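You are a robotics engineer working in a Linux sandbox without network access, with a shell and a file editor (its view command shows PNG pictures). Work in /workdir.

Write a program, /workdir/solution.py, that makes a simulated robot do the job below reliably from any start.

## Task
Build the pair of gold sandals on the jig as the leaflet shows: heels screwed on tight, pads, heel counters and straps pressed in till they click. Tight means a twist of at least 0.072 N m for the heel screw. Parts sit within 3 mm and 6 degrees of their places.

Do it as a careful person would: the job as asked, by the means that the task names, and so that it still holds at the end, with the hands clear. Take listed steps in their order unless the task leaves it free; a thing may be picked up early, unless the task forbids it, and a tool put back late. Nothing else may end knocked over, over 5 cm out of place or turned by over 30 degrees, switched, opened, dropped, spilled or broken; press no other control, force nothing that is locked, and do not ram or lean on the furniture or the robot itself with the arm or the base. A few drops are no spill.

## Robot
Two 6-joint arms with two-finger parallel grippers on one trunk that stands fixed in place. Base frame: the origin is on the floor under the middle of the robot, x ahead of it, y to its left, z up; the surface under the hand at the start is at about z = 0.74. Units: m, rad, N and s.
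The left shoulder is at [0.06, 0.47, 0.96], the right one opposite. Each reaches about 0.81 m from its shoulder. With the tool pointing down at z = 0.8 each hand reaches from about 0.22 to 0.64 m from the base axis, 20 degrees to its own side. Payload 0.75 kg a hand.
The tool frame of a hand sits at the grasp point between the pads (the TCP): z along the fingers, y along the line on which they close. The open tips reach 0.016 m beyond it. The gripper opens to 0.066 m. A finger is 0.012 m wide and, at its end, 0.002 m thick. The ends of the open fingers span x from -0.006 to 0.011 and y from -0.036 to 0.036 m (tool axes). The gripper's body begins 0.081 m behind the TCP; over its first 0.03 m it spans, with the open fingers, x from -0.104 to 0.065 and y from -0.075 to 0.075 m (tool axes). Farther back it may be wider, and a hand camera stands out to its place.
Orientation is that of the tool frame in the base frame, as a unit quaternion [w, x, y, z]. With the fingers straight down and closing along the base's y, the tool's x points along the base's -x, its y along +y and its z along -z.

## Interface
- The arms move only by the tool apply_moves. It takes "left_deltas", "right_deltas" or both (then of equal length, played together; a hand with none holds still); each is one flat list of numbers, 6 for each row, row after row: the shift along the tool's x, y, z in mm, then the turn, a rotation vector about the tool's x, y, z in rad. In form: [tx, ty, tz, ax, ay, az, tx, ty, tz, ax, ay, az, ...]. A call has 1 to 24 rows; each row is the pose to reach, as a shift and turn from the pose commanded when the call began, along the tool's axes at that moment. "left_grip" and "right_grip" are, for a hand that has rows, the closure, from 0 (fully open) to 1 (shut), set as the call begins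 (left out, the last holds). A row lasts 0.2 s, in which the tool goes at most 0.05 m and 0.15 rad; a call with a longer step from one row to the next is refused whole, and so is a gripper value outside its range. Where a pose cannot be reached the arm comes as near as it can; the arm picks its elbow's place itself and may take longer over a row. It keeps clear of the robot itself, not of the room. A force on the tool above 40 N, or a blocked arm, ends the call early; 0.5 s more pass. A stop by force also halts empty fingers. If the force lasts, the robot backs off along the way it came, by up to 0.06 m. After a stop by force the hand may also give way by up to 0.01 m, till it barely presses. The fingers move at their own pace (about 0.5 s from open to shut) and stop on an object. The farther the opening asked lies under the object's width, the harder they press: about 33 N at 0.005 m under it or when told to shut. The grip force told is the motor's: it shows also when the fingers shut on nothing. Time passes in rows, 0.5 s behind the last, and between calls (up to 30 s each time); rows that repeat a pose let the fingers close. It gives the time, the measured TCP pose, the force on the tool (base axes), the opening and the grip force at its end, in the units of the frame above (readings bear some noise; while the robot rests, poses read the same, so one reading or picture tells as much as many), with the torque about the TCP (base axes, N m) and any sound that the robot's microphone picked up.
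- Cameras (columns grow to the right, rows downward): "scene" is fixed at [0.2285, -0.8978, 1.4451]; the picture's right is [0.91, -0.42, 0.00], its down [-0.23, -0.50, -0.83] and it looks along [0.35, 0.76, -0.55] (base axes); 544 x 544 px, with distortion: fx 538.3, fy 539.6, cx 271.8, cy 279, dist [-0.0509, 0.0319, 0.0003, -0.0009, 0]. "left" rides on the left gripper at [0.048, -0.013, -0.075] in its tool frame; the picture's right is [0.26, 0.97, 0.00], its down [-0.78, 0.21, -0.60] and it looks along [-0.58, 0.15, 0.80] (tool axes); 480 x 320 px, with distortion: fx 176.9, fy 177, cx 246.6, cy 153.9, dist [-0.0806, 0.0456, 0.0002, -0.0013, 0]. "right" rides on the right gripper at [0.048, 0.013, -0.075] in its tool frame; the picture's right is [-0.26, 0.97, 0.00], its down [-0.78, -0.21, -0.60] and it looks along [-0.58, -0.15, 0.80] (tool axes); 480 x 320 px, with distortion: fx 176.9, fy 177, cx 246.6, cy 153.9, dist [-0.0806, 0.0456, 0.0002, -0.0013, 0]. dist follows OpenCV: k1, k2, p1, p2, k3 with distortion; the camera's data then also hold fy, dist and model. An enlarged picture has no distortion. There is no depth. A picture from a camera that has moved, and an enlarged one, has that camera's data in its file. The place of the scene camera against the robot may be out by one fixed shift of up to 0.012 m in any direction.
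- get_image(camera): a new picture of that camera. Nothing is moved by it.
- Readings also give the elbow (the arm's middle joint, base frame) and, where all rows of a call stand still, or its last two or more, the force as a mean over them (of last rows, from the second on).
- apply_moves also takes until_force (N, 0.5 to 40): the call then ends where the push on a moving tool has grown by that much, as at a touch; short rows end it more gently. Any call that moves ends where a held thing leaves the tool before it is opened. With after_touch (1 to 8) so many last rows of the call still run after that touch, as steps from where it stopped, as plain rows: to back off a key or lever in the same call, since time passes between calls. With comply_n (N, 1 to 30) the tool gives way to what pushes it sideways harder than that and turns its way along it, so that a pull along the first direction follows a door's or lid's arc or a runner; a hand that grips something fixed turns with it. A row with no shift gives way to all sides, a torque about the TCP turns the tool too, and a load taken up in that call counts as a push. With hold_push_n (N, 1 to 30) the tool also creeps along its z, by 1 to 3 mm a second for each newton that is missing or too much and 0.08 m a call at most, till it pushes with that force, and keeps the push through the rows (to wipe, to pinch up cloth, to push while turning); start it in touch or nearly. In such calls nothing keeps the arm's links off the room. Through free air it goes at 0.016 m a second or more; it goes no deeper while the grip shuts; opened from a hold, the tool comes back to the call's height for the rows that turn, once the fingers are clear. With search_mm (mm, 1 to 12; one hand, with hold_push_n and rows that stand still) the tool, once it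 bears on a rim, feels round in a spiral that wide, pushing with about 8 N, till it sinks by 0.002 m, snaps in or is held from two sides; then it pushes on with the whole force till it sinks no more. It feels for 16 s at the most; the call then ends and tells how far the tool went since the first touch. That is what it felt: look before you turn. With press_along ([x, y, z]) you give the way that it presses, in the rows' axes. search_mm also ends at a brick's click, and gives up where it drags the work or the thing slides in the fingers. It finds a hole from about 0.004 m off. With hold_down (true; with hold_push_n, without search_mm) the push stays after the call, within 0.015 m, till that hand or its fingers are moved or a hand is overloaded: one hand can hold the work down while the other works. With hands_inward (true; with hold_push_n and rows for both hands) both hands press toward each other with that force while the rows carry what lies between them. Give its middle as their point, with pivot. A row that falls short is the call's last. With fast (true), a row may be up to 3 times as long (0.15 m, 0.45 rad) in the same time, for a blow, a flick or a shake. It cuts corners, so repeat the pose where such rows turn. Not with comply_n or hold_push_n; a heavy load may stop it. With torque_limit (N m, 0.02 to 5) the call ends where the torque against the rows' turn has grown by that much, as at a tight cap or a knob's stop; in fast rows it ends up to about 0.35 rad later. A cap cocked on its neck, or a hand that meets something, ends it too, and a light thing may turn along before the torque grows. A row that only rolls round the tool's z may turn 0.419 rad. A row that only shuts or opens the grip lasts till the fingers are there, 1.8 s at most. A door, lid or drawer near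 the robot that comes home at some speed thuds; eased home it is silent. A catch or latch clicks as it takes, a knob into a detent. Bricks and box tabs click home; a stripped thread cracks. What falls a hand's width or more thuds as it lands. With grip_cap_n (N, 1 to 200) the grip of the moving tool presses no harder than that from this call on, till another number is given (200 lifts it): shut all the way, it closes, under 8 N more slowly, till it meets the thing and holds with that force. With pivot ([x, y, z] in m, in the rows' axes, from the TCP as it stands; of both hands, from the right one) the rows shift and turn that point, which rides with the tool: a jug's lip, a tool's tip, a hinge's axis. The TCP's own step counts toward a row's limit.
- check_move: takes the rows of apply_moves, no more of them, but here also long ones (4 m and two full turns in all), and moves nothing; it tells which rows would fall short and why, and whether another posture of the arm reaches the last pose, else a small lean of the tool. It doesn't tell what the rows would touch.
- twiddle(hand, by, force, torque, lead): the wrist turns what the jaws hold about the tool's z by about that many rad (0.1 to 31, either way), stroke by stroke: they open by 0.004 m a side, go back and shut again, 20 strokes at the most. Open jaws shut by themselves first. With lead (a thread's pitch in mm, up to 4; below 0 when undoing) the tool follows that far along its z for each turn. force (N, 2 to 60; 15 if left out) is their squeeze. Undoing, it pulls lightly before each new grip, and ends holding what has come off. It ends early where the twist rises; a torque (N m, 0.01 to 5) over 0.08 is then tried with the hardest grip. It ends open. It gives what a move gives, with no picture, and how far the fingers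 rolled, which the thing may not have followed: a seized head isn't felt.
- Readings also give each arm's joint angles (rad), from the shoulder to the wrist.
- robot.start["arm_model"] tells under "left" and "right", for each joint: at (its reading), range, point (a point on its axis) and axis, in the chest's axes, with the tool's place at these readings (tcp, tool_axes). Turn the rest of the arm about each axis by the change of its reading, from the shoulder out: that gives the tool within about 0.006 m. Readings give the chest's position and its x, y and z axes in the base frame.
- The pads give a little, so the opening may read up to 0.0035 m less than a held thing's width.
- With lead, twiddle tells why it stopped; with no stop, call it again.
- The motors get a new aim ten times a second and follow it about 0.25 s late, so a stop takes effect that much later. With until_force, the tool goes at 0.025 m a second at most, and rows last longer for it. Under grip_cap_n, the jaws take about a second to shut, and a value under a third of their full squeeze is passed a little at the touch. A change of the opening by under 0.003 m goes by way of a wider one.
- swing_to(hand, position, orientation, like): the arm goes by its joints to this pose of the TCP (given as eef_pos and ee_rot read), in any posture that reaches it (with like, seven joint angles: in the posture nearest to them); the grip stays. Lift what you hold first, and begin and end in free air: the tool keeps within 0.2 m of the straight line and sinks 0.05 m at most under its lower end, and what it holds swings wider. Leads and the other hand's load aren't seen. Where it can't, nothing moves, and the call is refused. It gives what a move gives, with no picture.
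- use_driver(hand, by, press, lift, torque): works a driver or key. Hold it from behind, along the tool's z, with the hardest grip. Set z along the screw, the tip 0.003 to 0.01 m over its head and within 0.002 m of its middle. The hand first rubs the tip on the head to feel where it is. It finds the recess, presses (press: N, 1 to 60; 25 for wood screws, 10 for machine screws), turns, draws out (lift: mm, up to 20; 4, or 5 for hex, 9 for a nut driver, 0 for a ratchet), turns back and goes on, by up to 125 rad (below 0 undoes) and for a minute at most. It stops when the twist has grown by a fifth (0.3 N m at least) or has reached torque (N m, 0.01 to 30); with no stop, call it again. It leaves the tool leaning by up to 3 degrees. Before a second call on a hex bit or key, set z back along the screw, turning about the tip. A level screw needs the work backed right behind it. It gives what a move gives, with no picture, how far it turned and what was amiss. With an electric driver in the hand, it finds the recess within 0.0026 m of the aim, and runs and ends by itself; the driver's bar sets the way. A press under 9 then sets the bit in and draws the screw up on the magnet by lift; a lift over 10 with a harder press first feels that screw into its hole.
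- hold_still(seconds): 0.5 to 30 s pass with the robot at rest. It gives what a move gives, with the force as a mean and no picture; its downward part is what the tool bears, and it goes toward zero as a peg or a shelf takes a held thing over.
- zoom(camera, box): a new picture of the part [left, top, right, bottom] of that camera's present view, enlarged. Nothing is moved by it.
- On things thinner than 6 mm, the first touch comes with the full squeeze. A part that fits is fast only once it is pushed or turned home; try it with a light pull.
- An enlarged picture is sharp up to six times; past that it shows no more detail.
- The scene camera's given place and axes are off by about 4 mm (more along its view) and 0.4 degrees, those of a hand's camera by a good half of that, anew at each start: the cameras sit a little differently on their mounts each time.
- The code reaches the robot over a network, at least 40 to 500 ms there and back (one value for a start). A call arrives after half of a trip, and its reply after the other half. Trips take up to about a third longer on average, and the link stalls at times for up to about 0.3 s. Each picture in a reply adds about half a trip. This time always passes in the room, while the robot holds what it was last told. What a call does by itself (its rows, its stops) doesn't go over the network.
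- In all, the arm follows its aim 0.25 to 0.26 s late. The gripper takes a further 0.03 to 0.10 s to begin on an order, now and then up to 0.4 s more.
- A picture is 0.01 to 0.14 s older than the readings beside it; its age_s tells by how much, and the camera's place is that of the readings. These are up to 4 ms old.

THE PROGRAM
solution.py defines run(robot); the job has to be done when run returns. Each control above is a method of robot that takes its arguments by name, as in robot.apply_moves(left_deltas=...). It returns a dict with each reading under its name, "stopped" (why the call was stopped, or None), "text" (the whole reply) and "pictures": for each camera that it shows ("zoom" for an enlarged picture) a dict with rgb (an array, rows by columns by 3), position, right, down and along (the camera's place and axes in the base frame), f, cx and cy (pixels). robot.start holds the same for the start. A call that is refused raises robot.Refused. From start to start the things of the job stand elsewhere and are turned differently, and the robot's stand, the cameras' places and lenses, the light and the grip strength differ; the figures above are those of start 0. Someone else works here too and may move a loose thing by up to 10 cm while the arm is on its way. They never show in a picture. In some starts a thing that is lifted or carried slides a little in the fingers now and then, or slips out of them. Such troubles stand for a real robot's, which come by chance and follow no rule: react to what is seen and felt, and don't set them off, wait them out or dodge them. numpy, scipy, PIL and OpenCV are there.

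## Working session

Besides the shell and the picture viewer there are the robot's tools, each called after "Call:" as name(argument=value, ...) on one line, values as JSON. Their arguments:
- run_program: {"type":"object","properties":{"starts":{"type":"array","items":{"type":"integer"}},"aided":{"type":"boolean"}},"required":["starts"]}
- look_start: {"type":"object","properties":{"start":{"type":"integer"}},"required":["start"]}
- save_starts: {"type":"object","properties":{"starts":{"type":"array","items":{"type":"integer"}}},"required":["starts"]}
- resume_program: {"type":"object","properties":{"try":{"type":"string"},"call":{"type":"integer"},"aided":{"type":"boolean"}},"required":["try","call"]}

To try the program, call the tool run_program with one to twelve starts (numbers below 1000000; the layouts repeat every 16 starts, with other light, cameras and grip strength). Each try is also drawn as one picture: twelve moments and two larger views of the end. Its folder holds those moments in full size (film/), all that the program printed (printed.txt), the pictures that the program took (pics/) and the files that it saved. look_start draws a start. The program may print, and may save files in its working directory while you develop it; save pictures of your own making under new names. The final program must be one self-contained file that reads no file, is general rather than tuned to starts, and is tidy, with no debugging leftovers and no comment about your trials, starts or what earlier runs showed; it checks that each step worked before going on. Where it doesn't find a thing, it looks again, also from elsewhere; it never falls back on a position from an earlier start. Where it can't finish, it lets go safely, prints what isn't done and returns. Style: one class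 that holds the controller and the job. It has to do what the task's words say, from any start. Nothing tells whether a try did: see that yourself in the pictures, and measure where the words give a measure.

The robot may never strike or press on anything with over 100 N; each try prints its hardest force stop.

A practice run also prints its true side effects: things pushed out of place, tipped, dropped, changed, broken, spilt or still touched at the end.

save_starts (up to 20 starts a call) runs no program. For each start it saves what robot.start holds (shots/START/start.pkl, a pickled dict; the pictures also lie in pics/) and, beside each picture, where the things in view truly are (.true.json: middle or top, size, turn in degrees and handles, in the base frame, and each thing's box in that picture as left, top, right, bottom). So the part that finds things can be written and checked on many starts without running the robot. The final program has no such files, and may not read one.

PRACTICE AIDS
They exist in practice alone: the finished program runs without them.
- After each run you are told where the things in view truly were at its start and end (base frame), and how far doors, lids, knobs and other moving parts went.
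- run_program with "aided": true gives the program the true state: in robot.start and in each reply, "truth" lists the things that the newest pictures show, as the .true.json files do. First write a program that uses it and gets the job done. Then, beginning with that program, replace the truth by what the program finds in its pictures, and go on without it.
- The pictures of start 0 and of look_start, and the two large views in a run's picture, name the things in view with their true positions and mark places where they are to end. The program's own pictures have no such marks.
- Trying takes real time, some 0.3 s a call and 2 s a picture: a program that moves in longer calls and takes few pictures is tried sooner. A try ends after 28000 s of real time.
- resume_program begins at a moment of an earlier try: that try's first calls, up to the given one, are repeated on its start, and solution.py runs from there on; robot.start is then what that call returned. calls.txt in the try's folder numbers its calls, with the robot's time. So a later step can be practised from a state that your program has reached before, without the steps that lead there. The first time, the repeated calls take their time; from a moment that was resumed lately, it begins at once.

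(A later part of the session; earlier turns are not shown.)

```bash
cd /workdir && cat src/m_handle.py
```

```text
    # ------------------------------------------------------------ handling

    def attach(self, arm, part):
        tool = tool_at(arm, arm.joints)
        part.local, part.parent, arm.held = inv(tool) @ world(part), node(tool), part

    def detach(self, arm):
        part, arm.held = arm.held, None
        part.local, part.parent = world(part), None

    def close_in(self, arm, part, grasp):
        """Bring the open fingers to their place on a part, after a last look at where it is."""
        tool, giver = world(part) @ grasp.tool[0], self.holder(part)
        arm.opening = grasp.opening[0]
        self.approach(arm, tool @ pose(-0.045 * EZ), tool, arm.opening)
        if self.measure(self.glance([arm], part), part, (1.5, 1.5) if giver else ((1.5, 1.5, 0.4), 1.5)) < SEEN:
            part.in_doubt = True
            raise RuntimeError("the %s is not where it was" % part.kind.name)
        tool = world(part) @ grasp.tool[0]
        self.glide(arm, tool @ pose(-0.02 * EZ))
        self.settle(arm, tool @ pose(-0.016 * EZ), (1.5, 1.5), tries=2)
        return tool

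    def pinch_part(self, arm, part, grasp):
        """Shut the fingers on a part. Tells whether they hold something of its width."""
        tool = self.close_in(arm, part, grasp)
        self.glide(arm, shifted(tool, MM * EZ), 0.004)
        self.settle(arm, tool, (0.8, 0.7))
        self.grip(arm, 0)
        if max(0.8 * MM, 0.5 * grasp.width[0] - 2 * MM) < arm.gap < grasp.width[0] + 4 * MM:
            return
        part.missed.append(grasp.tool[0])
        part.in_doubt = True
        self.grip(arm, arm.opening)
        self.back_off(arm)
        raise RuntimeError("the fingers missed the " + part.kind.name)

    def measure_in_hand(self, arm):
        """Find out how a part sits in the fingers, with the other camera too if need be."""
        part = arm.held
        views = self.glance([arm], part)
        if self.measure(views, part, (1.5, 6), reaches=(24, 14, 8, 4)) < RECOGNISED:
            point = middle_of(part)
            views += self.inspect(point, 1.2 * part.shape.radius + 0.015, 2, part,
                                  [unit(views[0].camera.local[:3, 3] - point)])
            if self.measure(views, part, (4, 15), reaches=(24, 14, 8, 4)) < RECOGNISED:
                found = recognise(views, self.bodies(part), [part.kind], point)
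                if found.share < SEEN:
                    self.put_down(arm)
                    raise RuntimeError("the %s sits askew in the fingers" % part.kind.name)
                part.local = inv(part.parent.local) @ found.local
        part.in_doubt = False

    def pick(self, arm, part, grasp):
        self.pinch_part(arm, part, grasp)
        self.attach(arm, part)
        tool = tool_at(arm, arm.joints)
        self.glide(arm, shifted(tool, 0.012 * EZ), 0.003)
        self.follow(arm, [self.raised(arm, arm.joints, tool[2, 3] + rise) for rise in (0.025, 0.045)], 0.012)
        self.measure_in_hand(arm)

    def hand_over(self, taker, part, grasp, frame):
        giver = self.other(taker)
        self.approach(giver, frame @ inv(part.local), frame @ inv(part.local))
        self.measure_in_hand(giver)
        self.pinch_part(taker, part, grasp)
        self.detach(giver)
        self.attach(taker, part)
        self.grip(giver, giver.opening)
        self.back_off(giver, 0.055)
        self.park(giver)
        self.measure_in_hand(taker)

    def put_down(self, arm):
        """Set what the arm holds on a free spot of the board, as upright as can be."""
        part, grasp, side = arm.held, self.present_grasp(arm), SIDE[arm.hand]
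        turns = np.vstack([[pose(turn=EZ * angle) for angle in around(12)], ALL_TURNS])
        frames = np.array([shifted(turn, (x, side * y, (MAT_TOP - 1) * MM - lowest(carried(turn, part.shape.balls))))
                           for x in (-0.12, -0.02, 0.04, 0.1) for y in (0.16, 0.21, 0.34) for turn in turns])
        cost = strain(arm, frames @ grasp.tool[0]) - frames[:, 2, 2]
        for k in np.argsort(cost)[:min(400, np.sum(cost < np.inf))]:
            balls = carried(shifted(frames[k], 6 * MM * EZ), part.shape.balls)
            if (room(balls, self.bodies(part), 0.01) > 4 * MM
                    and room(balls, self.bodies(part, self.table, self.board), 0.02) > 0.012
                    and effort(arm, grasp, frames[k][None], self.bodies(part)).min() < np.inf):
                tool = frames[k] @ grasp.tool[0]
                self.approach(arm, shifted(tool, 0.04 * EZ), tool)
                self.glide(arm, tool, 0.006)
                self.detach(arm)
                part.in_doubt = True
                self.grip(arm, arm.opening)
                self.back_off(arm)
                return
        raise RuntimeError("no room to put the %s down" % part.kind.name)

    def fetch(self, part, goal):
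        """Get a part into a hand that can put it in. Gives that arm."""
        for _ in range(6):
            arm = self.holder(part)
            if arm is not None and self.goal_costs(arm, part, self.present_grasp(arm), goal)[0][0] < PASS_COST + 2:
                return arm
            run = self.plan(part, goal)[1]
            if arm is None and run:
                self.pick(run[0][0], part, run[0][1])
            elif len(run) > 1:
                self.hand_over(run[1][0], part, *run[1][1:])
            elif run:
                return arm
            else:
                break
        part.in_doubt = True
        if self.holder(part) is not None:
            self.put_down(self.holder(part))
        raise RuntimeError("no way to bring the %s to its place" % part.kind.name)

    # ------------------------------------------------------------ fitting

    def marks(self, step, side):
        """The things against which the part of a step is lined up."""
        return [self.jig] + ([] if step == "heel" else [self.shoes[side]["heel" if step == "sole" else "sole"]])

    def gauge(self, arms, part, step, side, doubt=(3, 6)):
        """Measure a part against its shoe. Gives its seat, turned as the part is."""
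        lead, radius = apply(world(part), part.kind.lead), min(part.shape.radius + 0.012, 0.05)
        views = [self.snap(arm, lead + 0.25 * radius * EZ, radius) for arm in arms]
        if step == "sole":
            views += self.glance(arms, part)
        if self.measure(views, part, doubt, self.marks(step, side)) < SEEN:
            part.in_doubt = True
            raise RuntimeError("the %s is not seen where it should be" % part.kind.name)
        seat = min(self.seat(step, side) @ part.kind.turns, key=lambda frame: apart(frame, world(part))[1])
        return seat @ pose(turn=rotvec(inv(seat) @ world(part)) * EZ * (len(part.kind.turns) > 2))

    def insert(self, arm, part, step, side):
        """Put a held part into its place and let go of it there."""
        kind, above = part.kind, (part.kind.entry + 9 * MM) * EZ
        seat = self.goal_costs(arm, part, self.present_grasp(arm), self.seat(step, side))[1][0]
        self.approach(arm, shifted(seat, above + 0.025 * EZ) @ inv(part.local), seat @ inv(part.local))
        self.measure_in_hand(arm)
        self.glide(arm, shifted(seat, above + 3 * MM * EZ) @ inv(part.local))
        spots = kind.lead + np.outer((0, 1, -1), min(kind.shape.radius / 2, 0.02) * EY)
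        arms = self.watch(arm, apply(seat, np.vstack([spots + kind.entry * EZ, spots + above])), part)
        clicks = self.clicks
        for aside in ((0, 0), (0, 0), (0.7, 0), (-0.35, 0.6), (-0.35, -0.6)):
            for _ in range(3):
                seat = self.gauge(arms, part, step, side)
                wrong = offset(world(part) @ pose(kind.lead), shifted(seat, above) @ pose(kind.lead))
                if np.hypot(*wrong[:2]) < 2.5 * MM and wrong[2] > -3 * MM and np.linalg.norm(wrong[3:]) < 2 * DEG:
                    break
                self.glide(arm, shifted(seat, above) @ inv(part.local), 0.004)
            tool = shifted(seat, np.r_[aside, 0] * MM) @ inv(part.local)
            height = self.creep(arm, tool, apply(part.local, kind.lead), kind.entry, kind.proud + 0.2 * MM)
            if self.clicks > clicks or height < max(kind.entry - 2.5 * MM, 3 * MM) - kind.proud / 2:
                break
            self.glide(arm, shifted(tool_at(arm, arm.joints), above - height * EZ), 0.004)
        else:
            part.missed.append(inv(part.local))
            self.put_down(arm)
            raise RuntimeError("the %s does not go in" % kind.name)
        if step in CLICKING and central(self.present_grasp(arm), kind.lead)[0]:
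            self.bear_down(arm, apply(seat, kind.lead), clicks)
        self.detach(arm)
        self.shoes[side][step] = part
        part.fast = step != "screw" and (step not in CLICKING or self.clicks > clicks)
        self.grip(arm, arm.opening)
        self.back_off(arm)
        self.check(arms, step, side)

    def bear_down(self, arm, point, clicks):
        """Press harder and harder till there is one more click than there were."""
        start = tool_at(arm, arm.joints)
        for force in (2, 5, 8, 11, 14, 17, 20):
            if self.clicks == clicks and apart(tool_at(arm, arm.joints), start)[0] < 5 * MM:
                self.push(arm, force, point)
        self.push(arm, 2, point)

    def check(self, arms, step, side):
        """See that a part sits in its place; if not, it counts as loose again."""
        part = self.shoes[side].pop(step)
        seat = self.gauge(arms, part, step, side, (1.5, 3))
        wrong = offset(world(part), seat)
        level_, height, lean, turn = FITS[step if step in FITS else part.fast]
        if (np.hypot(*wrong[:2]) > level_ * MM or abs(wrong[2]) > height * MM
                or np.hypot(*wrong[3:5]) > lean * DEG or abs(wrong[5]) > turn * DEG):
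            raise RuntimeError("the %s does not sit right" % part.kind.name)
        self.shoes[side][step] = part

    def press(self, step, side):
        """Press a part that stands in its holes till it clicks."""
        part = self.shoes[side][step]
        ways = part.kind.presses
        own = ways.cost + sum(1.0 * alike(ways, tool) for tool in part.missed)
        costs = np.array([own + effort(arm, ways, world(part)[None], self.bodies(part))[0] for arm in self.arms.values()])
        if costs.min() == np.inf:
            raise RuntimeError("no way to press the " + step)
        hand, k = np.unravel_index(costs.argmin(), costs.shape)
        arm, way, clicks = self.arms[HANDS[hand]], ways[[k]], self.clicks
        part.missed.append(way.tool[0])
        if way.width[0] > 0:
            self.pinch_part(arm, part, way)
        else:
            tool = world(part) @ way.tool[0]
            self.approach(arm, shifted(tool, 0.03 * EZ), tool, 2 * MM)
            self.glide(arm, shifted(tool, 7 * MM * EZ))
            self.creep(arm, tool, TIP, 0, -3 * MM)
        self.bear_down(arm, apply(world(part), part.kind.lead), clicks)
        part.fast = self.clicks > clicks
        self.grip(arm, max(way.opening[0], 2 * MM))
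        self.back_off(arm)
        self.check(self.watch(arm, middle_of(part)[None], part), step, side)

    def over_screw(self, screw):
        """The arm that can stand most nearly upright on a screw, and the axes of its tool there."""
        for lean, arm in itertools.product(np.arange(15) * DEG, self.free_arms(middle_of(screw))):
            outward = unit((middle_of(screw) - arm.base[:3, 3]) * (1, 1, 0))
            axes = rot(np.cross(outward, EZ) * lean) @ facing(-EZ, np.cross(EZ, outward))
            tools = np.array([pose(middle_of(screw) + rise * EZ, axes) @ pose(-SPINDLE) for rise in (-0.005, 0.02)])
            if leeway(joints_for(arm, tools)).min() > 0.02:
                return arm, axes
        raise RuntimeError("the screw is out of reach")

    def find_head(self, arms, side):
        """Measure where a screw's head is now. Gives how far it should stand proud."""
        screw = self.shoes[side]["screw"]
        proud = max(RUN_DOWN - screw.turned, 0) * THREAD
        screw.local[2, 3] = self.seat("screw", side)[2, 3] + proud
        views = [self.snap(arm, world(screw)[:3, 3], 0.03) for arm in arms]
        self.measure(views, screw, ((1.2, 1.2, 0.3), 0.5), self.marks("screw", side))
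        return proud

    def on_screw(self, arm, axes, side, height):
        """The tool's pose with its tips so high over a screw's seat, and its last joint as it is."""
        place = np.r_[world(self.shoes[side]["screw"])[:2, 3], self.seat("screw", side)[2, 3] + height]
        joints = np.r_[joints_for(arm, pose(place, axes) @ pose(-SPINDLE))[:5], arm.joints[5]]
        return pose(place, tool_at(arm, joints)[:3, :3]) @ pose(-SPINDLE)

    def stroke(self, arm, screw, twists):
        """Turn a gripped screw as far as the wrist goes. Tells whether the fingers slip on it.

        The hand bears down meanwhile, lest the thread drag the heel round in its socket.
        """
        self.push(arm, 5, world(screw)[:3, 3])
        while rolled(arm) < STROKE - 0.3:
            by = min(STROKE - rolled(arm), np.clip(RUN_DOWN - 2 - screw.turned, 0.68, 2.8))
            self.roll(arm, by)
            screw.turned += by
            twists.append(arm.twist)
            print("      %.1f %.3f %.1f" % (screw.turned, arm.twist, arm.gap / MM), self.near("screw", screw), self.near("heel", screw)[1:])  # DEV
            slipping = (0.04 + 0.0016 * arm.squeeze) * np.interp(screw.turned - RUN_DOWN, (6, 16), (1, 0.7))
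            if screw.turned > RUN_DOWN + 3 and len(twists) > 2 and np.mean(twists[-5:]) > slipping:
                return True
        return False

    def tighten(self, side):
        """Run a screw down with the fingers, stroke by stroke, till they slip on its head."""
        screw = self.shoes[side]["screw"]
        arm, axes = self.over_screw(screw)
        over = pose(world(screw)[:3, 3], axes) @ pose(-SPINDLE)
        arm.spinning, arm.opening = True, 0.018
        self.approach(arm, shifted(over, 0.016 * EZ), over, arm.opening)
        self.roll(arm, -STROKE - rolled(arm))
        arms = self.watch(arm, world(screw)[:3, 3] + np.outer((0.002, 0.012), EZ), screw)
        twists, snug = [], False
        for _ in range(14):
            self.roll(arm, -STROKE - rolled(arm))
            proud = self.find_head(arms, side)
            self.settle(arm, self.on_screw(arm, axes, side, proud + 4 * MM), (2, 2.5), SPINDLE, 2)
            depth = proud - (2 if proud > 1.5 * MM else 4) * MM
            self.creep(arm, self.on_screw(arm, axes, side, 0), SPINDLE, depth - MM, depth)
            self.grip(arm, 0)
            if 0.006 < arm.gap < 0.011:
                snug = self.stroke(arm, screw, twists)
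                self.push(arm, 1, world(screw)[:3, 3])
            self.grip(arm, arm.opening)
            if snug or screw.turned > RUN_DOWN + 20:
                break
            self.glide(arm, self.on_screw(arm, axes, side, proud + 4 * MM), 0.004)
        self.back_off(arm, 0.025)
        arm.spinning = False
        proud = world(screw)[2, 3] - self.gauge(arms, screw, "screw", side, ((1.5, 1.5, 3), 1))[2, 3]
        if not snug:
            raise RuntimeError("the screw does not get tight")
        screw.local, screw.fast = self.seat("screw", side), True

    # ------------------------------------------------------------ the job

    def undone(self):
        """The steps that are left, in the leaflet's order, each with the shoes that need it."""
        left = [(step, [side for side, shoe in self.shoes.items() if step not in shoe or not shoe[step].fast])
                for step in STEPS]
        return [(step, sides) for step, sides in left if sides]

    def get_ready(self):
        """Free the hands after a mishap, and make sure of whatever is in doubt."""
        for arm in self.arms.values():
            if arm.held is not None and arm.gap < 0.8 * MM:
                part = arm.held
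                self.detach(arm)
                middle = middle_of(part)
                part.local, part.in_doubt = shifted(part.local, (ground(middle) + 0.012 - middle[2]) * EZ), True
        for arm in sorted(self.arms.values(), key=lambda arm: arm.held is not None):
            arm.spinning = False
            if arm.held is None and self.clearance(arm, arm_balls(arm, arm.joints), 0.02).min() < 0.008:
                self.grip(arm, arm.opening)
                self.back_off(arm)
            if not arm.aim_known:
                tool = tool_at(arm, arm.joints)
                self.follow(arm, [self.raised(arm, arm.joints, tool[2, 3] + rise) for rise in (0.015, 0.04)], 0.006)
                self.swing(arm, arm.joints)
        for part in [part for part in self.parts if part.in_doubt]:
            if self.holder(part) is None:
                self.find_again(part)
            else:
                self.measure_in_hand(self.holder(part))
        if self.missing():
            self.search_bench()

    def advance(self):
        """Do the next thing that the leaflet asks for."""
        step, sides = self.undone()[0]
        begun = [side for side in sides if step in self.shoes[side]]
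        if not begun:
            side, part = self.choose(step, sides)
            self.insert(self.fetch(part, self.seat(step, side)), part, step, side)
        elif step == "screw":
            self.tighten(begun[0])
        else:
            self.press(step, begun[0])

    def start_up(self):
        self.find_board()
        for arm in self.arms.values():
            self.survey(arm)
        for arm in self.arms.values():
            self.swing(arm, arm.joints)

    def build(self):
        self.start_up()
        mishaps = dict.fromkeys(STEPS, 0)
        while self.undone():
            try:
                self.get_ready()
                self.advance()
            except (RuntimeError, self.robot.Refused) as trouble:
                print("Mishap:", trouble)
                self.mishap()  # DEV
                mishaps[self.undone()[0][0]] += 1
                if max(mishaps.values()) > 8:
                    raise

    def run(self):
        try:
            self.build()
        except (RuntimeError, self.robot.Refused) as trouble:
            print("Giving up:", trouble)
        for arm in self.arms.values():
            if arm.held is not None:
                self.put_down(arm)
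            self.park(arm)
        for step, sides in self.undone():
            print("Not done: %s of the %s sandal" % (step, " and the ".join(sides)))


def run(robot):
    Cobbler(robot).run()
```

```bash
cd /workdir && cat src/e_arm.py src/f_plan.py
```

```text
from a_geom import *  # DEV


# ---------------------------------------------------------------- arms

UPPER_ARM = np.array([0.05955, 0.0, 0.3])
FOREARM, WRIST = 0.3, 0.1997
TOOL_AXES = np.array([[0.0, 0, 1], [0, 1, 0], [-1, 0, 0]])
DOWN = np.diag([-1.0, 1, -1])
JOINT_LOW = np.array([-1.4, -0.9, 0.4, -2.6, 0.22, -2.95])
JOINT_HIGH = np.array([1.5, 1.21, 2.75, 2.6, 2.05, 2.95])
# With the elbow straighter than this, the hand jumps about by millimetres as it moves.
STEADY_ELBOW = 1.05
STIFFNESS = np.array([43.0, 265, 227, 10.4, 37, 10.4])


def chain(hand, joints):
    """The tool's pose from the shoulder, with each joint's axis and a point on it."""
    sign = -SIDE[hand]
    steps = ((EZ * sign, 0, np.zeros(3)), (EY, 0, UPPER_ARM), (EY, -math.pi / 2, EX * FOREARM),
             (EX * sign, 0, np.zeros(3)), (EY, 0, np.zeros(3)), (EX * sign, 0, EX * WRIST))
    turn, point, axes, points = np.eye(3), np.zeros(3), [], []
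    for angle, (axis, zero, link) in zip(joints, steps):
        axes.append(turn @ axis)
        points.append(point)
        turn = turn @ rot(axis * (angle + zero))
        point = point + turn @ link
    return pose(point, turn @ TOOL_AXES), np.array(axes), np.array(points)


def forward(hand, joints):
    return chain(hand, joints)[0]


def jacobian(hand, joints):
    tool, axes, points = chain(hand, joints)
    return np.vstack([np.cross(axes, tool[:3, 3] - points).T, axes.T])


def inverse(hand, tools):
    """Joint angles (elbow up, wrist bent down) for tool poses given from the shoulder."""
    sign, upper = -SIDE[hand], np.linalg.norm(UPPER_ARM)
    x, y, z = np.moveaxis(tools[..., :3, 3] - tools[..., :3, 2] * WRIST, -1, 0)
    swing, reach = np.arctan2(y, x), np.sqrt(x * x + y * y + z * z)
    rise = np.arcsin(z / reach)
    shoulder = np.arccos(np.clip((upper ** 2 + reach ** 2 - FOREARM ** 2) / (2 * upper * reach), -1, 1))
    pitch = np.arcsin(np.clip(upper * np.sin(shoulder) / FOREARM, -1, 1)) - rise
    lift = math.atan2(UPPER_ARM[2], UPPER_ARM[0]) - rise - shoulder
    ahead = np.stack([np.cos(swing) * np.cos(pitch), np.sin(swing) * np.cos(pitch), -np.sin(pitch)], -1)
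    aside = np.stack([-np.sin(swing), np.cos(swing), 0 * swing], -1)
    rest = np.stack([ahead, aside, np.cross(ahead, aside)], -2) @ tools[..., :3, :3] @ TOOL_AXES.T
    return np.stack([sign * swing, lift, pitch - lift + math.pi / 2,
                     sign * np.arctan2(rest[..., 1, 0], -rest[..., 2, 0]),
                     np.arccos(np.clip(rest[..., 0, 0], -1, 1)),
                     sign * np.arctan2(rest[..., 0, 1], rest[..., 0, 2])], -1)


def leeway(joints):
    """How far the joints are from the nearest end of their useful range (rad)."""
    return np.minimum(joints - JOINT_LOW, JOINT_HIGH - joints).min(-1)


def lag(hand, joints):
    """How far a command must lie from the joints: the sag, and the friction either way."""
    tool, axes, points = chain(hand, joints)
    masses = ((0.8, 0.3 * points[1] + 0.7 * points[2], 2), (0.75, 0.35 * points[2] + 0.65 * points[3], 3),
              (0.75, apply(tool, (-0.02, 0, -0.11)), 6))
    load = np.zeros(6)
    for mass, centre, count in masses:
        load[:count] += np.sum(axes * np.cross(centre - points, -9.81 * mass * EZ), 1)[:count]
    sag = -load * (0, 3.4, 1.8, 0, 6.0, 0)
    friction = np.array([2.2, 7, 7.5, 2.3, 2.8, 3.5]) + np.abs(load) * (0, 2.1, 0, 0, 0, 0)
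    return sag * 1e-3, friction * 1e-3


MOUNTS = {"left": pose((0.048, -0.013, -0.075), (-0.5443, -0.4189, 1.2644)),
          "right": pose((0.048, 0.013, -0.075), (-0.4485, -0.5834, 1.759))}
# What the readings may be out by: six joint zeros, the camera on its mount, the shoulder's place.
BIAS_SPREAD = np.r_[0.03, 0.01, 0.01, 0.06, 0.06, 0.06, [0.002] * 3, [0.004] * 3, [0.015] * 3]
WIDEST = 0.066


def read_joints(hand, reply):
    """Joint angles from a reply, sharpened with its finer reading of the tool's pose."""
    w, x, y, z = reply[hand + "_ee_rot"]
    tool = pose(reply[hand + "_eef_pos"] - shoulder_of(hand), Rotation.from_quat([x, y, z, w]).as_matrix())
    joints = np.delete(reply[hand + "_joint angles"], 2)
    weight = np.array([8.0, 8, 8, 1, 1, 1])
    rows = jacobian(hand, joints) * weight[:, None]
    wrong = offset(tool, forward(hand, joints)) * weight
    return joints + np.linalg.solve(rows.T @ rows + np.eye(6), rows.T @ wrong)


def shoulder_of(hand):
    return np.array([0.06, 0.47 * SIDE[hand], 0.96])


def tool_at(arm, joints):
    """Where the tool truly is, in the world, at these readings."""
    return shifted(arm.base, arm.bias[12:]) @ forward(arm.hand, joints + arm.bias[:6])


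def joints_for(arm, tools):
    """The readings at which the tool truly has these world poses."""
    return inverse(arm.hand, inv(shifted(arm.base, arm.bias[12:])) @ tools) - arm.bias[:6]


def small_move(arm, step, point):
    """The change of the joints for a small step of a point of the tool; a stretched arm leans instead."""
    rows = jacobian(arm.hand, arm.joints + arm.bias[:6])
    rows = np.vstack([arm.base[:3, :3] @ rows[:3], arm.base[:3, :3] @ rows[3:]])
    rows[:3] -= skew(tool_at(arm, arm.joints)[:3, :3] @ point) @ rows[3:]
    pull = rows.T * np.repeat([0.2 * MM, 0.2 * DEG], 3) ** -2
    return np.linalg.solve(pull @ rows + np.eye(6) / 0.012 ** 2, pull @ step)


def leaning(arm, joints, point):
    """How far the joints are to be led for each newton with which the tool leans down on a point."""
    lever = point - tool_at(arm, joints)[:3, 3]
    wrench = (np.array([-EZ, np.cross(lever, -EZ)]) @ arm.base[:3, :3]).ravel()
    return jacobian(arm.hand, joints + arm.bias[:6]).T @ wrench / STIFFNESS


def mount_of(arm):
    return nudged(MOUNTS[arm.hand], arm.bias[6:12])


def calibrate(arm):
    """Fit the arm's biases to all the camera poses that pictures have given so far."""
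    for _ in range(6 if len(arm.sightings) < 10 else 2):
        normal, right = np.diag(BIAS_SPREAD ** -2), -arm.bias / BIAS_SPREAD ** 2
        base = shifted(arm.base, arm.bias[12:])
        for joints, seen, information in arm.sightings:
            tool, axes, points = chain(arm.hand, joints + arm.bias[:6])
            tool, axes = base @ tool, axes @ base[:3, :3].T
            camera = tool @ mount_of(arm)
            rows = np.zeros((6, 15))
            rows[:3, :6], rows[3:, :6] = np.cross(axes, camera[:3, 3] - apply(base, points)).T, axes.T
            rows[:3, 6:9] = rows[3:, 9:12] = tool[:3, :3]
            rows[:3, 12:] = np.eye(3)
            wrong = offset(seen, camera)
            pull = rows.T @ information / math.sqrt(1 + wrong @ information @ wrong / 12)
            normal, right = normal + pull @ rows, right + pull @ wrong
        arm.bias = arm.bias + np.linalg.solve(normal, right)
from c_models import *  # DEV
from e_arm import *  # DEV


# ---------------------------------------------------------------- room to move

TIP = np.array([3.0, 0, 16.2]) * MM


def finger_balls():
    balls, z = [], 15.0
    while z > -75:
        x0, x1, inner, outer = (np.interp(-z, -FINGER[:, 0], column) for column in FINGER.T[1:])
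        radius = (outer - inner) / 2
        across = np.linspace(x0 + 0.8 * radius, x1 - 0.8 * radius, round((x1 - x0) / radius / 1.5))
        balls += [(x, inner + radius, z, radius) for x in across]
        z -= 1.3 * radius
    return np.array(balls) * MM


FINGER_BALLS = finger_balls()
PALM_BALLS = MM * np.array([(0, y, -106, 27) for y in (-50, -17, 17, 50)]
                           + [(-45, 0, -106, 27), (-80, 0, -106, 28), (54, 13, -87, 20), (54, -13, -87, 20),
                              (0, 0, -140, 42), (0, 0, -175, 42), (0, 0, -205, 45)])
SHUT_BALLS = np.vstack([FINGER_BALLS, FINGER_BALLS * (1, -1, 1, 1), PALM_BALLS])
SPARSE = np.flatnonzero((np.arange(len(SHUT_BALLS)) % 2 == 0) | (SHUT_BALLS[:, 3] > 8 * MM))
PARTING = np.outer(np.repeat([0.5, -0.5, 0], [len(FINGER_BALLS)] * 2 + [len(PALM_BALLS)]), (0, 1, 0, 0))


def hand_balls(gap):
    """Balls (x, y, z, radius) that fill the gripper at an opening, or at each of many, in tool axes."""
    return SHUT_BALLS + np.multiply.outer(gap, PARTING)


def carried(frames, balls):
    """Balls moved into one frame or into each of many."""
    centres = balls[..., :3] @ np.swapaxes(frames[..., :3, :3], -1, -2) + frames[..., None, :3, 3]
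    return np.concatenate([centres, np.broadcast_to(balls[..., 3:], centres.shape[:-1] + (1,))], -1)


def arm_balls(arm, joints):
    """Balls that fill the arm, its gripper and what that holds."""
    tool, _, points = chain(arm.hand, joints + arm.bias[:6])
    balls = hand_balls(arm.gap)
    if arm.held is not None:
        balls = np.vstack([balls, carried(arm.held.local, arm.held.shape.balls)])
    if arm.spinning:
        balls = np.vstack([balls] + [carried(pose(turn=EZ * angle), PALM_BALLS[5:6]) for angle in around(12)])
    links = np.vstack([np.linspace(points[0], points[2], 5), np.linspace(points[2], points[3], 8)])
    return carried(shifted(arm.base, arm.bias[12:]), np.vstack([carried(tool, balls), level(links, 0.045)]))


def lowest(balls):
    return (balls[..., 2] - balls[..., 3]).min(-1)


def off_trunk(arm, balls):
    """Whether the gripper, the first of these balls, keeps away from the robot's trunk."""
    return (balls[..., 0] - balls[..., 3])[..., :len(SHUT_BALLS)].min(-1) > arm.base[0, 3] + 0.115


def skinned(shape):
    """The shape with points on its skin, so that distances to it are exact."""
    shape.tree = cKDTree(scatter(shape, int(shape.area.sum() / MM ** 2))[0])
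    shape.boxes = np.array([(shape.points.min(0), shape.points.max(0))])
    shape.balls = level(scatter(shape, int(shape.area.sum() / (9 * MM) ** 2) + 10)[0], 2 * MM)
    return shape


def room(balls, bodies, enough):
    """The least distance from each set of balls to the bodies, up to what is enough."""
    flat = balls.reshape(-1, 4)
    least = np.full(len(flat), enough)
    for body in bodies if len(flat) else ():
        centres, boxes = apply(inv(world(body)), flat[:, :3]).T, body.shape.boxes[..., None]
        whole = np.maximum(boxes[:, 0].min(0) - centres, centres - boxes[:, 1].max(0))
        near = np.flatnonzero(whole.max(0) - flat[:, 3] < least)
        centres = centres[:, near]
        if body.shape.tree is not None:
            distance = body.shape.tree.query(centres.T, eps=0.03)[0]
        else:
            beyond = np.maximum(boxes[:, 0] - centres, centres - boxes[:, 1])
            distance = (np.linalg.norm(np.maximum(beyond, 0), axis=1) + np.minimum(beyond.max(1), 0)).min(0)
        least[near] = np.minimum(least[near], distance - flat[near, 3])
    return least.reshape(balls.shape[:-1]).min(-1, initial=enough)


def between(balls, others, smallest=4 * MM):
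    """The least distance from each set of balls to some other balls."""
    others = others[others[:, 3] > smallest]
    square = (np.sum(balls[..., :3] ** 2, -1)[..., None] + np.sum(others[:, :3] ** 2, 1)
              - 2 * balls[..., :3] @ others[:, :3].T)
    return (np.sqrt(np.abs(square)) - others[:, 3] - balls[..., 3:]).min((-1, -2))


# ---------------------------------------------------------------- ways to hold the parts

def around(count):
    return np.arange(count) * 2 * math.pi / count


def heading(angle):
    return np.array([math.cos(angle), math.sin(angle), 0])


def facing(z, y):
    """Axes with the given z, and y as near to the given one as can be."""
    x = unit(np.cross(y, z))
    return np.stack([x, np.cross(z, x), np.broadcast_to(z, x.shape)], -1)


def attitudes(fold):
    """Turns spread evenly over all that a part can have."""
    k = np.arange(36) + 0.5
    height, angle = 1 - k / 18, k * 2.399963
    axes = facing(np.c_[np.sqrt(1 - height ** 2)[:, None] * np.c_[np.cos(angle), np.sin(angle)], height], EY + 0.01 * EX)
    return np.vstack([axes @ rot(EZ * roll / fold) for roll in around(max(8 // fold, 1))])


ALL_TURNS = np.array([pose(turn=turn) for turn in attitudes(1)])
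HAND_TO_HAND = 8 * MM
PASS_COST = 2.0


def pinch(middle, line, width, opening, past, cost=0.0, aside=(0,)):
    """Fingers closing along a line on a spot of a part (mm). They reach past the spot by so much,
    which may lie aside of their middle."""
    return [Record(middle=np.array(middle) * MM, line=line, width=width * MM, cost=cost + 0.2 * abs(shift),
                   opening=min(opening * MM, WIDEST), spot=TIP + np.array([shift, 0, -past]) * MM)
            for shift in aside]


def skewed(middle, line, axis, width, depth, spare, past, cost, angles):
    """Pinches across a width that are turned about an axis, so that they hold by its corners."""
    found = []
    for angle in sorted({sign * a * DEG for a in angles for sign in (1, -1)}):
        span = width * math.cos(angle) + depth * abs(math.sin(angle))
        found += pinch(middle, rot(axis * angle) @ line, span, span + spare, past, cost + 2 * abs(angle))
    return found


def pinches(kind, side=1):
    """All the ways in which a kind of part can be pinched."""
    found = []
    if kind == "heel":
        for angle, (z, radius, cost) in itertools.product(around(16)[:8], ((39, 23.4, 0), (15, 18.4, 0.3))):
            width = radius * (1 + math.cos(max(0.558 - min(angle, math.pi - angle), 0)))
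            found += pinch(z * EZ - heading(angle) * (radius - width / 2) * np.sign(math.cos(angle)),
                           heading(angle), width, width + 20, 6, cost + 0.4 * abs(math.cos(angle)))
    elif kind == "sole":
        edges, under = sole_profile()
        for x, turn, cost in ((67, 0.03, 0), (45, 0.1, 1), (25, 0, 1.5)):
            found += skewed((x, side * edges(x).mean(), under(x) + 4), heading(90 * DEG + side * turn), EZ,
                            np.ptp(edges(x)), 30, 20, 8, cost, (0, 10, 20))
    elif kind == "screw":
        for angle in around(24)[:12]:
            found += pinch(2 * EZ, heading(angle), 9, 22, 3) + pinch(2 * EZ, heading(angle), 9, 20, 2, 0.2, (-2.7, 2.7))
        for angle in around(8)[:4]:
            found += pinch(-11 * EZ, heading(angle), 4.8, 14, 3, 0.5)
    elif kind == "driver":
        found += pinch(152 * EZ, EY, 32, 56, 8)
    elif kind == "pad":
        for angle in around(24)[:12]:
            found += pinch(3.2 * EZ, heading(angle), 29, 42, 2) + pinch(3.2 * EZ, heading(angle), 29, 42, 1.5, 0, (-4, 4))
    elif kind == "counter":
        found += pinch((-1, 0, 16), EY, 53.6, 66, 5)
        for angle in (-0.2, 0.2):
            found += pinch((-1, 0, 14), heading(90 * DEG + angle), 54.2, 66, 5, 0.3)
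        for along, below in itertools.product((-0.9, -0.7, -0.5, -0.25, 0, 0.25, 0.5, 0.7, 0.9), (False, True)):
            up = abs(7 / counter_wall(along, 1.0)[2] - (not below))
            point = counter_wall(along, up)
            normal = unit(np.cross(counter_wall(along + 0.01, up) - point, counter_wall(along, up + 0.01) - point))
            found += pinch(point - 1.7 * normal, normal, 3.6, 15, 4, 0.7)
    else:
        if kind == "bow":
            found += skewed(8 * EZ, EY, EZ, 56.4, 9, 20, 4, 0, (0, 10))
            found += pinch(9 * EZ, EY, 56.4, 66, 1, 0, (-3.5, 3.5))
            found += skewed(28.1 * EZ, EZ, EY, 13, 2, 9, 2, 0.6, (0, 15))
        along = [-0.85, -0.75, -0.66, 0.66, 0.75, 0.85] if kind == "bow" else [-0.8, -0.65, -0.5, -0.25, 0, 0.25, 0.5, 0.65, 0.8]
        thick = 5 if kind == "bow" else 4
        for point, normal, half in zip(*arch(kind, np.array(along))):
            found += pinch(point - thick / 2 * normal, normal, thick, 15, 4, 0.5)
            for edge in (half - 2, 2 - half):
                found += pinch(point - thick / 2 * normal + edge * EX, normal, thick, 11.5, 2, 0.9)
            found += skewed(point - 1.6 * normal, EX, np.cross(normal, EX), 2 * half, 3.2, 14, 4,
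                            abs(point[1]) / 50, (0, 16, 26, 36) if abs(point[1]) > 24 else (0,))
    return found


def holds(tools, widths, openings, costs):
    """A set of grasps: tool poses in the part's axes."""
    return np.rec.fromarrays([tools, widths, openings, costs], dtype=[
        ("tool", float, (4, 4)), ("width", float), ("opening", float), ("cost", float)])


def hands_on(grasps, gaps, back=0.0):
    """The gripper's balls for each grasp, in the part's axes."""
    return carried(grasps.tool @ pose(-back * EZ), hand_balls(gaps))


def grasps_for(shape, ways):
    """All grasps of a part that its own shape leaves room for."""
    part, found = [node(np.eye(4), shape=shape)], []
    for way in ways:
        first = unit(np.cross(way.line, EZ if abs(way.line[2]) < 0.9 else EY))
        axes = [facing(rot(way.line * angle) @ first, sign * way.line) for angle in around(32) for sign in (1, -1)]
        grasps = holds([pose(way.middle - turn @ way.spot, turn) for turn in axes],
                       *np.outer((way.width, way.opening, way.cost), np.ones(len(axes))))
        grasps = grasps[room(hands_on(grasps, grasps.width + 2 * MM), part, MM) > 0.2 * MM]
        for back in (0, 0.01, 0.02, 0.035):
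            grasps = grasps[room(hands_on(grasps, grasps.opening, back), part, 2 * MM) > 1.5 * MM]
        found.append(grasps)
    return np.concatenate(found).view(np.recarray)


def central(grasps, lead):
    """Which grasps hold a part over the middle of what goes into the shoe."""
    return np.linalg.norm((grasps.tool @ np.r_[TIP - 4 * MM * EZ, 1])[:, :2] - lead[:2], axis=1) < 10 * MM


def pokes(top):
    """Grasps that put the shut fingertips on the top of a part, so many mm over its origin."""
    turns = [rot(EZ * angle) @ DOWN @ rot(EY * lean * DEG) for angle in around(16) for lean in range(-48, 49, 8)]
    tools = [pose(top * MM * EZ - turn @ (TIP - np.clip(30 * turn[2, 0], -5, 5) * MM * EX), turn) for turn in turns]
    return holds(tools, *np.zeros((2, len(tools))), [0.2 + 1.5 * abs(turn[1, 2]) for turn in turns])


def strain(arm, tools):
    """A cost for holding the tool at these poses; infinite where the arm can't."""
    joints = joints_for(arm, tools)
    spare, stretch = leeway(joints), np.maximum(STEADY_ELBOW - joints[..., 2], 0)
    lean = np.arccos(np.clip(-tools[..., 2, 2], -1, 1))
    return np.where(spare > 0, 0.8 * lean ** 2 + 12 * np.maximum(0.3 - spare, 0) ** 2 + 4 * stretch ** 2, np.inf)


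def crowding(clear):
    """A cost for having so little room round the gripper."""
    return np.where(clear > 0.4 * MM, 1.5 * np.maximum(1 - clear / (6 * MM), 0) ** 2, np.inf)


def effort(arm, grasps, frames, bodies):
    """For each pose of a part and each grasp, the cost of having the hand on it there."""
    tools = frames[:, None] @ grasps.tool
    cost = np.max([strain(arm, t) for t in (tools, tools @ pose(-0.04 * EZ), pose(0.02 * EZ) @ tools)], 0)
    cost += 0.08 * np.abs(joints_for(arm, tools)[..., 5])
    for row, frame in zip(cost, frames):
        able = np.flatnonzero(row < np.inf)
        for some in np.array_split(able, len(able) // 200 + 1):
            balls = [carried(frame, hands_on(grasps[some], grasps.opening[some], back)) for back in (0, 0.015, 0.04)]
            row[some] += crowding(np.min([room(b + (0, 0, 0, 0.15) * b, bodies, 6 * MM) for b in balls], 0))
            row[some[~off_trunk(arm, balls[0]) | ~off_trunk(arm, balls[-1])]] = np.inf
    return cost


def assorted(grasps, cost, count, within=0.35):
    """The numbers of the cheapest grasps that are unlike each other."""
    cost, found = cost.copy(), []
    while len(found) < count and cost.min() < np.inf:
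        found.append(np.argmin(cost))
        cost[alike(grasps, grasps.tool[found[-1]], within)] = np.inf
    return found


def alike(grasps, tool, within=0.35):
    return (np.abs(grasps.tool - tool) * (1, 1, 1, 25)).max((1, 2)) < within


def jostling(given, grasps, cost):
    """Costs of grasps, raised by how near each comes to a hand that holds the part already."""
    cost = np.where(grasps.tool[:, :3, 2] @ given.tool[0, :3, 2] < 0.5, cost, np.inf)
    able = np.flatnonzero(cost < np.inf)
    there = (hands_on(given, given.opening)[0, SPARSE] * (1, 1, 1, 1.3)).astype(np.float32)
    for some in np.array_split(able, len(able) // 100 + 1):
        balls = hands_on(grasps[some], grasps.opening[some])[:, SPARSE] * (1, 1, 1, 1.3)
        clear = between(balls.astype(np.float32), there, 0) / HAND_TO_HAND
        cost[some] += np.where(clear > 1, 2 * np.maximum(1 - clear / 3, 0), np.inf)
    return cost


def meeting(giver, given, taker, taken, bodies):
    """The best pose of a part for passing it from one hand's grasp to the other's, and its cost."""
    hands = [hands_on(grasp, grasp.opening)[0] for grasp in (given, taken)]
    middle = (giver.base[1, 3] + taker.base[1, 3]) / 2
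    places = np.array(list(itertools.product((-0.08, 0.02), middle + np.array([-0.1, 0, 0.1]), (0.14, 0.19))))
    frames = np.tile(ALL_TURNS, (len(places), 1, 1))
    frames[:, :3, 3] = np.repeat(places, len(ALL_TURNS), 0)
    cost = 3 * frames[:, 2, 3]
    for arm, grasp in ((giver, given), (taker, taken)):
        tools = frames @ grasp.tool[0]
        cost = cost + 0.3 * np.maximum(strain(arm, tools), strain(arm, tools @ pose(-0.05 * EZ)))
        frames, cost = frames[cost < np.inf], cost[cost < np.inf]
    for k in np.argsort(cost)[:12]:
        balls = carried(frames[k], np.vstack(hands))
        if lowest(balls) > 0.06 and room(balls, bodies, 0.02) > 0.01:
            return cost[k], frames[k]
    return np.inf, None
```

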